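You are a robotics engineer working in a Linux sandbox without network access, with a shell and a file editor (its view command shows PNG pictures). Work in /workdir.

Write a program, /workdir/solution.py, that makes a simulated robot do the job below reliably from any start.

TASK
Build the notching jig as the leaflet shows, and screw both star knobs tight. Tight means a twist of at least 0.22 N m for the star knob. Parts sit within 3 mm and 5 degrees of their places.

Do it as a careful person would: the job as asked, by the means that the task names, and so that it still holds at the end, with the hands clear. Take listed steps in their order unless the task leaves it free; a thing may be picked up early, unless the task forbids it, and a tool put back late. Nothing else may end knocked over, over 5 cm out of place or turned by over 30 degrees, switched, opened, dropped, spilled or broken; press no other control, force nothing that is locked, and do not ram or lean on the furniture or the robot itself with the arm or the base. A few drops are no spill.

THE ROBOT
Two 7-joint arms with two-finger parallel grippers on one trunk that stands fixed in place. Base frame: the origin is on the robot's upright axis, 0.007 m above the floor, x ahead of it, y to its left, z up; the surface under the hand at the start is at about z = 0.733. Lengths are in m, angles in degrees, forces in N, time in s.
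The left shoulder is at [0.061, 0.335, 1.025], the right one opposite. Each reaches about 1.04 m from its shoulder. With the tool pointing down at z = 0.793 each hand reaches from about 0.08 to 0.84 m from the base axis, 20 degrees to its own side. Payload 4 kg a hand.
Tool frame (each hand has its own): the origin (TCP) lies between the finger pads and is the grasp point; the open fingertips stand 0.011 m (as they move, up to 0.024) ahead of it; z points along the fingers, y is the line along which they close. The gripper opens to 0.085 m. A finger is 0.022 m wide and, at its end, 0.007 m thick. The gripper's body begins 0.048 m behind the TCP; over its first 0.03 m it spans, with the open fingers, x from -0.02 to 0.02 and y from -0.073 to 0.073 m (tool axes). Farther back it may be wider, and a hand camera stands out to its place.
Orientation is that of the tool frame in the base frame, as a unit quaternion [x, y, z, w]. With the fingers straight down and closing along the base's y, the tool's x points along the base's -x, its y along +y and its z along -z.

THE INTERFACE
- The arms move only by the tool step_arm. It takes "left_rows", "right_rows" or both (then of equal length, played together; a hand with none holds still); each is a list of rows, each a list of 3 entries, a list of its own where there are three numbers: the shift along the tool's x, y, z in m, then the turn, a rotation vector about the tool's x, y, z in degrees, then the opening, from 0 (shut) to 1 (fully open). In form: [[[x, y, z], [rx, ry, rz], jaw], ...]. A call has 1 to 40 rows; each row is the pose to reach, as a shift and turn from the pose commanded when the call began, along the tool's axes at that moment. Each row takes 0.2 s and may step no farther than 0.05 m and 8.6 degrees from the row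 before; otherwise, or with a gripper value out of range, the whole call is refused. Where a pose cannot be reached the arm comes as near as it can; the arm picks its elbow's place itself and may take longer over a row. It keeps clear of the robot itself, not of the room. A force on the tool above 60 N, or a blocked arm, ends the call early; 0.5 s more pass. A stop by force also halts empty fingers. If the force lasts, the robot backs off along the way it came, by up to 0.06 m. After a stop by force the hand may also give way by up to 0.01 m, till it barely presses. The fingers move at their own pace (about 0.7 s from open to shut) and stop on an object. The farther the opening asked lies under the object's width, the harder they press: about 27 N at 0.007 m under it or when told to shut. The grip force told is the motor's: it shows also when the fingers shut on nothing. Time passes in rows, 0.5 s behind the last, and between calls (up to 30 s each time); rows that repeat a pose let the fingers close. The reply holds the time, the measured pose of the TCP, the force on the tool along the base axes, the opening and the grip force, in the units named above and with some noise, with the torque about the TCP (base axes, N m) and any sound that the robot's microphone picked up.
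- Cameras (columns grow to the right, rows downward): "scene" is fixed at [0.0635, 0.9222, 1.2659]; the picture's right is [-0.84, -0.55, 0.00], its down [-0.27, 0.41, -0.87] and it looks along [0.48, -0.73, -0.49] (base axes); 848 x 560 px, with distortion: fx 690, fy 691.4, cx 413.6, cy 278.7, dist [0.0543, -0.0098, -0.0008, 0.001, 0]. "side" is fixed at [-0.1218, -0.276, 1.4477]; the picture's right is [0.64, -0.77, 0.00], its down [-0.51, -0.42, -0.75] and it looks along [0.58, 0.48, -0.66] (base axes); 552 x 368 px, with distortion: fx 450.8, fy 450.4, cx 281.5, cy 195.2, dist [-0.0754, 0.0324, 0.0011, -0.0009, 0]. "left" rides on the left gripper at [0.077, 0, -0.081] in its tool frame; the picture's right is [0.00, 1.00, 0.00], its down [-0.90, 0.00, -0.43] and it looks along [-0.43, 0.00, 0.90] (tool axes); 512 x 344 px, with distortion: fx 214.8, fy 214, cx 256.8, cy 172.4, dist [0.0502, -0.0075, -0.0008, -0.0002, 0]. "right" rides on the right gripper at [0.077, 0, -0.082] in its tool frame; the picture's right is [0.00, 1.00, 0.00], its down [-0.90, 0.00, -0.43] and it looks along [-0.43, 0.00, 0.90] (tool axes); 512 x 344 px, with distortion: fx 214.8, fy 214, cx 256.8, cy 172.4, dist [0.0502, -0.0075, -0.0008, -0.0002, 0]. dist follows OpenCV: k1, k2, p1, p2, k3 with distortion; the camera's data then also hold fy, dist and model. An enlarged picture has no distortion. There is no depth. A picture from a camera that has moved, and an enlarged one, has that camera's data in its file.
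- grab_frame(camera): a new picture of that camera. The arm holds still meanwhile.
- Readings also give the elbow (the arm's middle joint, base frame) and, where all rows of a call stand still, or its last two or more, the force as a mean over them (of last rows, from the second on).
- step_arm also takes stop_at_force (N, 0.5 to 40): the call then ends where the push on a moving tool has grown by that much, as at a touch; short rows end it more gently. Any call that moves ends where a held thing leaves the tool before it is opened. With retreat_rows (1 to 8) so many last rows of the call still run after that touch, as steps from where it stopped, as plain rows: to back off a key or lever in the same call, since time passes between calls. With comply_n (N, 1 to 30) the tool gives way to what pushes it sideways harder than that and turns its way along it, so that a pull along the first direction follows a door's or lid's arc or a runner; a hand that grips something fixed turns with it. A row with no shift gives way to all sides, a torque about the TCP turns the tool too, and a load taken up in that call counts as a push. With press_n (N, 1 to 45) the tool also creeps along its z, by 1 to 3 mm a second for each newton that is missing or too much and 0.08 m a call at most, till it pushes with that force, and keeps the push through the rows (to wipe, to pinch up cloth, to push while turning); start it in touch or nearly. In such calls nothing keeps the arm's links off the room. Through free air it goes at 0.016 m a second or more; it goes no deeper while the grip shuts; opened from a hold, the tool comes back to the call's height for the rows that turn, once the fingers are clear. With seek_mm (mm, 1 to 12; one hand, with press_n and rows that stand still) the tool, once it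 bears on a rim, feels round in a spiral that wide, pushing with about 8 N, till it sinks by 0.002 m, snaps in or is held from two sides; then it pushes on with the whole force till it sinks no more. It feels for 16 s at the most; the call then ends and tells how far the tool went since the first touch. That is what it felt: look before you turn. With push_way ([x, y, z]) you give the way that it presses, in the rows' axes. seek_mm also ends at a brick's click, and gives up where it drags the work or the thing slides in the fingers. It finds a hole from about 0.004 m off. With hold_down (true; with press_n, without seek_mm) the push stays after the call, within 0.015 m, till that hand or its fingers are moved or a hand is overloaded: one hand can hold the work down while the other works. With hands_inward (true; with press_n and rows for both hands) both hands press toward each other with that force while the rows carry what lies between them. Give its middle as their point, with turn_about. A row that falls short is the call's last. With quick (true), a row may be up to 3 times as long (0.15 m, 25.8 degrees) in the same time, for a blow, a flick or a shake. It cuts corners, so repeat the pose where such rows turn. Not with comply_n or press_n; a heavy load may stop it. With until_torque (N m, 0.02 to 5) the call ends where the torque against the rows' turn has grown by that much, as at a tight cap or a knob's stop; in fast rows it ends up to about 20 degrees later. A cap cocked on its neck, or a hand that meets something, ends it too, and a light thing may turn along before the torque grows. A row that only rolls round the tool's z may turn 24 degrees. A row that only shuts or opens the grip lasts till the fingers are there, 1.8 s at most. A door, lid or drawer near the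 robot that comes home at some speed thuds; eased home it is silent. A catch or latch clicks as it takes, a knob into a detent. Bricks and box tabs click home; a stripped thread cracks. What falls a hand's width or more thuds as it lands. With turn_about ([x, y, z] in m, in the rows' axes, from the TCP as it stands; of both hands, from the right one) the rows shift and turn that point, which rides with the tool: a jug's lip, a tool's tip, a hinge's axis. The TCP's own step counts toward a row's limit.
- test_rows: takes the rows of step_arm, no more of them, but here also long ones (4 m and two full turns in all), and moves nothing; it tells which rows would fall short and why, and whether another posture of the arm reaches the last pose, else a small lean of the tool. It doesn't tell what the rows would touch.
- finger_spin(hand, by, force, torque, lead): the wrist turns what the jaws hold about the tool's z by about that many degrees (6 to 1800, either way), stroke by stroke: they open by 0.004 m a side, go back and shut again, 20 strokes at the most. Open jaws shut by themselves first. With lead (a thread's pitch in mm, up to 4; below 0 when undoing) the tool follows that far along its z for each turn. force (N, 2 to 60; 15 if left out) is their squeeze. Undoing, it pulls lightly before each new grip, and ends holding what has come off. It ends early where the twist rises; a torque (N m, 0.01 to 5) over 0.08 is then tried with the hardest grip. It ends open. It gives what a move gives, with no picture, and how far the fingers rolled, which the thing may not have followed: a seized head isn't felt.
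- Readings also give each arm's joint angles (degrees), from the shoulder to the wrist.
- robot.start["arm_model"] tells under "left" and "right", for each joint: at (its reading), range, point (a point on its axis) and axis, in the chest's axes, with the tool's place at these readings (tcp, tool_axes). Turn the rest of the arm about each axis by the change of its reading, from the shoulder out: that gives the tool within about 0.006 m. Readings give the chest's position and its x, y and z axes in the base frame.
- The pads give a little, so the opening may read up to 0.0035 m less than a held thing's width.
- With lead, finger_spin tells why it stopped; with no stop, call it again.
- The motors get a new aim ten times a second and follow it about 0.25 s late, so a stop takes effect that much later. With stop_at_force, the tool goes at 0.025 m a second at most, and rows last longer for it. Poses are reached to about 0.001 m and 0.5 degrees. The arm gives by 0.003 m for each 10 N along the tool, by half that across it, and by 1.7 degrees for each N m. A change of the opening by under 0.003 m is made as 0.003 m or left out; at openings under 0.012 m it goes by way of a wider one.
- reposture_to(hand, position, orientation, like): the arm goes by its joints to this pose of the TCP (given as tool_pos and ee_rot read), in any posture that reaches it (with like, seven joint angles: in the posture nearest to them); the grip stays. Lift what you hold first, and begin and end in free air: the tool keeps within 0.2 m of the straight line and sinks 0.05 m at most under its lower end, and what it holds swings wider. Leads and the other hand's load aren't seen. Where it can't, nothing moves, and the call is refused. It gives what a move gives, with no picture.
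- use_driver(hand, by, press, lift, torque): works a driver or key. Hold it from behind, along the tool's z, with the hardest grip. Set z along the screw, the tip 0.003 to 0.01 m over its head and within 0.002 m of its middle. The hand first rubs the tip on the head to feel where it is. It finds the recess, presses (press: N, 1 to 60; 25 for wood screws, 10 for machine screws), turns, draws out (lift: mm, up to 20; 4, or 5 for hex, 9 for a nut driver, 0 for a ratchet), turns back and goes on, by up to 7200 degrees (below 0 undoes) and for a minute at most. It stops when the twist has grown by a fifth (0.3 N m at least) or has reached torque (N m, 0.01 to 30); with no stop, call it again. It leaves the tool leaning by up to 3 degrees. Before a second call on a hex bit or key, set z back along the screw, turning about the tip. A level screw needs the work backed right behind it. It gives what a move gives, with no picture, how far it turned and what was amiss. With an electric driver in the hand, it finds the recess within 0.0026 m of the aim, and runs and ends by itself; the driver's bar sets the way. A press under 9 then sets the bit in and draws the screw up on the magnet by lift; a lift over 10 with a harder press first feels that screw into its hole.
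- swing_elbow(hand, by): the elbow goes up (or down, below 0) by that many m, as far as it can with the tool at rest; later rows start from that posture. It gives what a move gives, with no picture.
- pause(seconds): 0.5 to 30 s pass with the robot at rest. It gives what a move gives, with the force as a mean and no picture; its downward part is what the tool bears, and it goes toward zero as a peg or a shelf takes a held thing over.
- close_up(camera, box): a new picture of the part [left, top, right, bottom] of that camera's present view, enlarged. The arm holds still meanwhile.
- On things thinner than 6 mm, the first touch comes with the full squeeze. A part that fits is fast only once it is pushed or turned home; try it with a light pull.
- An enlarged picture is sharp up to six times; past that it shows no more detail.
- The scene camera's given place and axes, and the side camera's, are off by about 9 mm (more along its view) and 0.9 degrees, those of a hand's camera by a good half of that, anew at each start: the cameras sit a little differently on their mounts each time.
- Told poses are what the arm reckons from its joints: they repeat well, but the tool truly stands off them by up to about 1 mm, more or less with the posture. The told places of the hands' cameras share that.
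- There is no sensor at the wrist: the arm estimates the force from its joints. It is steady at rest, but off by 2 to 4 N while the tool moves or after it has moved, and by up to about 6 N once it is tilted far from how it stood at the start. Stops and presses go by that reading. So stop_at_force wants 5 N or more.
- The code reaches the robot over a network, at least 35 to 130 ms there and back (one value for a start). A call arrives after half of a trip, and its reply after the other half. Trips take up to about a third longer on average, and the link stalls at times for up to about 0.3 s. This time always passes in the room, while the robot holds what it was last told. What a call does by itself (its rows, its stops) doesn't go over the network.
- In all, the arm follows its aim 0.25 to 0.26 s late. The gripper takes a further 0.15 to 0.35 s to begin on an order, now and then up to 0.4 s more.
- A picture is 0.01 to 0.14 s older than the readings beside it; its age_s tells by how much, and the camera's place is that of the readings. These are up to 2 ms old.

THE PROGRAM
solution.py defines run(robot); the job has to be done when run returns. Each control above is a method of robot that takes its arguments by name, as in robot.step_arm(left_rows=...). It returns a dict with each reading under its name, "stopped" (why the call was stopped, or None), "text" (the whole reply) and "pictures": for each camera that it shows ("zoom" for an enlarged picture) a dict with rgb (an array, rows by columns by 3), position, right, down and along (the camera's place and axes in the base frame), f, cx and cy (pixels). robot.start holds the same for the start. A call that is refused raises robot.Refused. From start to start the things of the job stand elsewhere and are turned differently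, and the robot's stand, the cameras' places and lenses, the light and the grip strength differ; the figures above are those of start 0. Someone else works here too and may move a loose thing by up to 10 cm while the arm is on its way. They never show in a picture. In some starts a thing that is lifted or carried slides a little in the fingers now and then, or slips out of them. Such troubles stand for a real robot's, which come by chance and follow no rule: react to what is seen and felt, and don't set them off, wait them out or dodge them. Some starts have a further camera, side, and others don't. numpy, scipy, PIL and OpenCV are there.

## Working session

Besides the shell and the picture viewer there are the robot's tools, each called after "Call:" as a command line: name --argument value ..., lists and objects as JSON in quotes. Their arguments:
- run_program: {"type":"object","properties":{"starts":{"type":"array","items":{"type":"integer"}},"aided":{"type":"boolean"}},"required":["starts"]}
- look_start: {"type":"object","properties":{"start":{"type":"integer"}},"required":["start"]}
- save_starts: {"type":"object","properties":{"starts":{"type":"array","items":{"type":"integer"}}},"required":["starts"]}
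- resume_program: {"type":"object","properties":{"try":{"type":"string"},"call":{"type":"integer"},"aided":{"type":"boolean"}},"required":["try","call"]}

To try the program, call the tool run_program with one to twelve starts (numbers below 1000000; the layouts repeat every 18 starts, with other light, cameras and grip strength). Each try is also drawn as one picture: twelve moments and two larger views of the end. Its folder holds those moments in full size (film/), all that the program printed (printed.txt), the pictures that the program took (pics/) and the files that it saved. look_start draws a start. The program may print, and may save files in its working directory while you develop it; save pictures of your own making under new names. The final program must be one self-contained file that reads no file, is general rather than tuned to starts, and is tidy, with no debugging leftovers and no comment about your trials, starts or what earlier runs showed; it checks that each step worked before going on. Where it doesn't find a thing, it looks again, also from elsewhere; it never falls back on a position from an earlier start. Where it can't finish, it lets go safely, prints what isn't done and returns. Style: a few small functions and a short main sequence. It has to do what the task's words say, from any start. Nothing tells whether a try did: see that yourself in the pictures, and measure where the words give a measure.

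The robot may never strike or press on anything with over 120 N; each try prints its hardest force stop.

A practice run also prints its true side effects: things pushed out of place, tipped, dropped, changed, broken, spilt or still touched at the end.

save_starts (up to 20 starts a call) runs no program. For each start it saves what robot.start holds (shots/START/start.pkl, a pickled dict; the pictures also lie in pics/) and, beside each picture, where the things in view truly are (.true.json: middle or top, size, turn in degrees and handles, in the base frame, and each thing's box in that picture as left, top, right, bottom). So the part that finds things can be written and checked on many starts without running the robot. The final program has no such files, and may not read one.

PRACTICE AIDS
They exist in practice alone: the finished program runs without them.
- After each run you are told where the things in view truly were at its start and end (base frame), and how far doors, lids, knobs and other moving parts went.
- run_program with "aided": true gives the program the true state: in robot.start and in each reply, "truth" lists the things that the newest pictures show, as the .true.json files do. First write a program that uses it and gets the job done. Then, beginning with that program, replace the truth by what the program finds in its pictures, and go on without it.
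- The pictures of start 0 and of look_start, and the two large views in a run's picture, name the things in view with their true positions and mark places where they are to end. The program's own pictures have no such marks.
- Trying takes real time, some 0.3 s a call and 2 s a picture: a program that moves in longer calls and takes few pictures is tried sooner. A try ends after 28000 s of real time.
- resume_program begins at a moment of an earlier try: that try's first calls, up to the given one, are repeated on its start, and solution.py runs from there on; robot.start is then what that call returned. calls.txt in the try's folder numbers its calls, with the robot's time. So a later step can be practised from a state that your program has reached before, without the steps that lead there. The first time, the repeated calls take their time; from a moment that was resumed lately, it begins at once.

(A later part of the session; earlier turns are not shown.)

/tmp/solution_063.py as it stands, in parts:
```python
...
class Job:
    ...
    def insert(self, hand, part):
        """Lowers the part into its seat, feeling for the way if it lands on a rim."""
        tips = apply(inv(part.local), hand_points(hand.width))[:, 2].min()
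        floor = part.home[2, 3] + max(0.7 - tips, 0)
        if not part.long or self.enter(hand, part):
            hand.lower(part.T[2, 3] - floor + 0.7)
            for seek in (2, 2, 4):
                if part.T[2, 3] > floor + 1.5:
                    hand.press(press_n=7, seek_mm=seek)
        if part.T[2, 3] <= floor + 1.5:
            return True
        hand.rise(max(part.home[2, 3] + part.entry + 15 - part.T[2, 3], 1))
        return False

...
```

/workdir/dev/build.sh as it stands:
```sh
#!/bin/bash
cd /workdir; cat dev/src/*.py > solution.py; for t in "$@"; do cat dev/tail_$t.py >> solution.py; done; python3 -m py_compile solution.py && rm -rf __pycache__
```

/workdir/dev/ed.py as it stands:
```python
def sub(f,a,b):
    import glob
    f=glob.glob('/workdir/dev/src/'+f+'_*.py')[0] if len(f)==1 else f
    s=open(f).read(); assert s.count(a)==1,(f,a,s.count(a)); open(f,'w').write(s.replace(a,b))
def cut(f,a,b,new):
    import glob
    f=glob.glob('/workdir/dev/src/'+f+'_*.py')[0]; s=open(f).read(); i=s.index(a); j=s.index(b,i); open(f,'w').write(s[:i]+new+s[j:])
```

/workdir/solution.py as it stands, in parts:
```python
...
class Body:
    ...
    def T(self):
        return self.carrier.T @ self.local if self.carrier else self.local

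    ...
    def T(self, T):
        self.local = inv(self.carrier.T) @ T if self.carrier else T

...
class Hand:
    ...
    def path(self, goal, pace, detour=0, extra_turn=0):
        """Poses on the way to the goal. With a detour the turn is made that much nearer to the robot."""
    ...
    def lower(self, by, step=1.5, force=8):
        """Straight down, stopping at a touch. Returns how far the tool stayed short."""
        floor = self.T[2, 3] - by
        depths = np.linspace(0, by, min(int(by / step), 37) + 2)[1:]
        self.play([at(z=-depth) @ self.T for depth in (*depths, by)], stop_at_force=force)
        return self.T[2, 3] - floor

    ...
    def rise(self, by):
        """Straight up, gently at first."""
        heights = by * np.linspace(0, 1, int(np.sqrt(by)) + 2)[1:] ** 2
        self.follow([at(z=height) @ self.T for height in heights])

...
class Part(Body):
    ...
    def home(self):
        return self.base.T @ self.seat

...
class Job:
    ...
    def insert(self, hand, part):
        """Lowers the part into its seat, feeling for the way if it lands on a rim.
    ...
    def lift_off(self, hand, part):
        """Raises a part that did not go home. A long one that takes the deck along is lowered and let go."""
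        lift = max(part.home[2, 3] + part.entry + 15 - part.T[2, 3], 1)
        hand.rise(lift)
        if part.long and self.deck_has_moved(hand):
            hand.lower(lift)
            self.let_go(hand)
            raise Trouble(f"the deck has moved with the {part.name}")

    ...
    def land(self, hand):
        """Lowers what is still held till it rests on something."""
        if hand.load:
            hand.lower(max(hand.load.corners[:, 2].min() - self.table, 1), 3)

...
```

Call:
run_program --starts '[100,104]' --aided true

```text
start 100: the program ran to its end; ended at 378 s after 196 calls; force stops 0; side effects: none; picture: runs/068_start100/film.png
truly, at the start (base frame, m): jig deck middle [0.48, 0.294, 0.773], turned -83.0 degrees; low bridge middle [0.513, 0.583, 0.755], turned 29.0 degrees; dark index block middle [0.414, 0.078, 0.745], turned 92.0 degrees; notched fence middle [0.325, 0.393, 0.767], turned -85.0 degrees; stop block middle [0.64, 0.253, 0.76], turned 131.0 degrees; washer middle [0.592, 0.079, 0.762], turned -79.0 degrees; washer middle [0.603, 0.026, 0.762], turned -79.0 degrees; star knob middle [0.49, -0.088, 0.749], turned -155.0 degrees; star knob middle [0.653, 0.189, 0.749], turned 21.0 degrees; dark wedge middle [0.332, 0.74, 0.78], turned -83.0 degrees; wedge holder middle [0.328, 0.77, 0.751], turned -83.0 degrees; dark wedge middle [0.325, 0.799, 0.78], turned -83.0 degrees; washer holder middle [0.602, 0.028, 0.751], turned -79.0 degrees; leaflet middle [0.81, 0.302, 0.869], turned -84.0 degrees
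truly, at the end (base frame, m): jig deck middle [0.478, 0.301, 0.773], turned -83.0 degrees; low bridge middle [0.409, 0.293, 0.775], turned -83.0 degrees; dark index block middle [0.414, 0.078, 0.745], turned 92.0 degrees; notched fence middle [0.535, 0.308, 0.787], turned -83.0 degrees; stop block middle [0.64, 0.253, 0.76], turned 131.0 degrees; washer middle [0.592, 0.079, 0.762], turned -79.0 degrees; washer middle [0.603, 0.026, 0.762], turned -79.0 degrees; star knob middle [0.49, -0.088, 0.749], turned -155.0 degrees; star knob middle [0.653, 0.189, 0.749], turned 21.0 degrees; dark wedge middle [0.332, 0.74, 0.78], turned -83.0 degrees; dark wedge middle [0.325, 0.799, 0.78], turned -83.0 degrees; wedge holder middle [0.328, 0.77, 0.751], turned -83.0 degrees
MISS fence 125 3.3; 4.6 0.7 MISS bridge 100 -3.4; 4.5 4.6 2.5 SLID bridge 3; 0.8

start 104: the program ran to its end; ended at 769 s after 394 calls; force stops 0; side effects: none; picture: runs/068_start104/film.png
truly, at the start (base frame, m): jig deck middle [0.545, 0.065, 0.773], turned 175.0 degrees; low bridge middle [0.521, 0.386, 0.756], turned 157.0 degrees; dark index block middle [0.316, -0.088, 0.746], turned 161.0 degrees; notched fence middle [0.53, 0.252, 0.768], turned 170.0 degrees; stop block middle [0.428, -0.111, 0.761], turned 109.0 degrees; washer middle [0.624, -0.162, 0.762], turned -91.0 degrees; washer middle [0.623, -0.216, 0.762], turned -91.0 degrees; star knob middle [0.336, 0.117, 0.749], turned -20.0 degrees; star knob middle [0.53, -0.139, 0.749], turned 64.0 degrees; washer holder middle [0.623, -0.214, 0.751], turned -91.0 degrees
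truly, at the end (base frame, m): jig deck middle [0.563, 0.032, 0.773], turned -166.0 degrees; low bridge middle [0.546, 0.1, 0.776], turned -166.0 degrees; dark index block middle [0.316, -0.088, 0.746], turned 161.0 degrees; notched fence middle [0.577, -0.024, 0.788], turned -166.0 degrees; stop block middle [0.428, -0.111, 0.761], turned 109.0 degrees; washer middle [0.624, -0.162, 0.762], turned -91.0 degrees; washer middle [0.623, -0.216, 0.762], turned -91.0 degrees; star knob middle [0.336, 0.117, 0.749], turned -20.0 degrees; star knob middle [0.53, -0.139, 0.749], turned 64.0 degrees; dark wedge middle [0.457, 0.544, 0.781], turned -96.0 degrees; dark wedge middle [0.464, 0.604, 0.781], turned -96.0 degrees; wedge holder middle [0.461, 0.574, 0.752], turned -96.0 degrees
MISS fence 125 -3.9; 2.5 0.8 @ 102 Trouble: the fence does not sit in its place
0.9 MISS bridge 100 3.1; 3.0 2.6 2.2 @ 234 Trouble: the deck has moved with the bridge
@ 307 Trouble: the deck is not where it was expected
1.6 0.9
```

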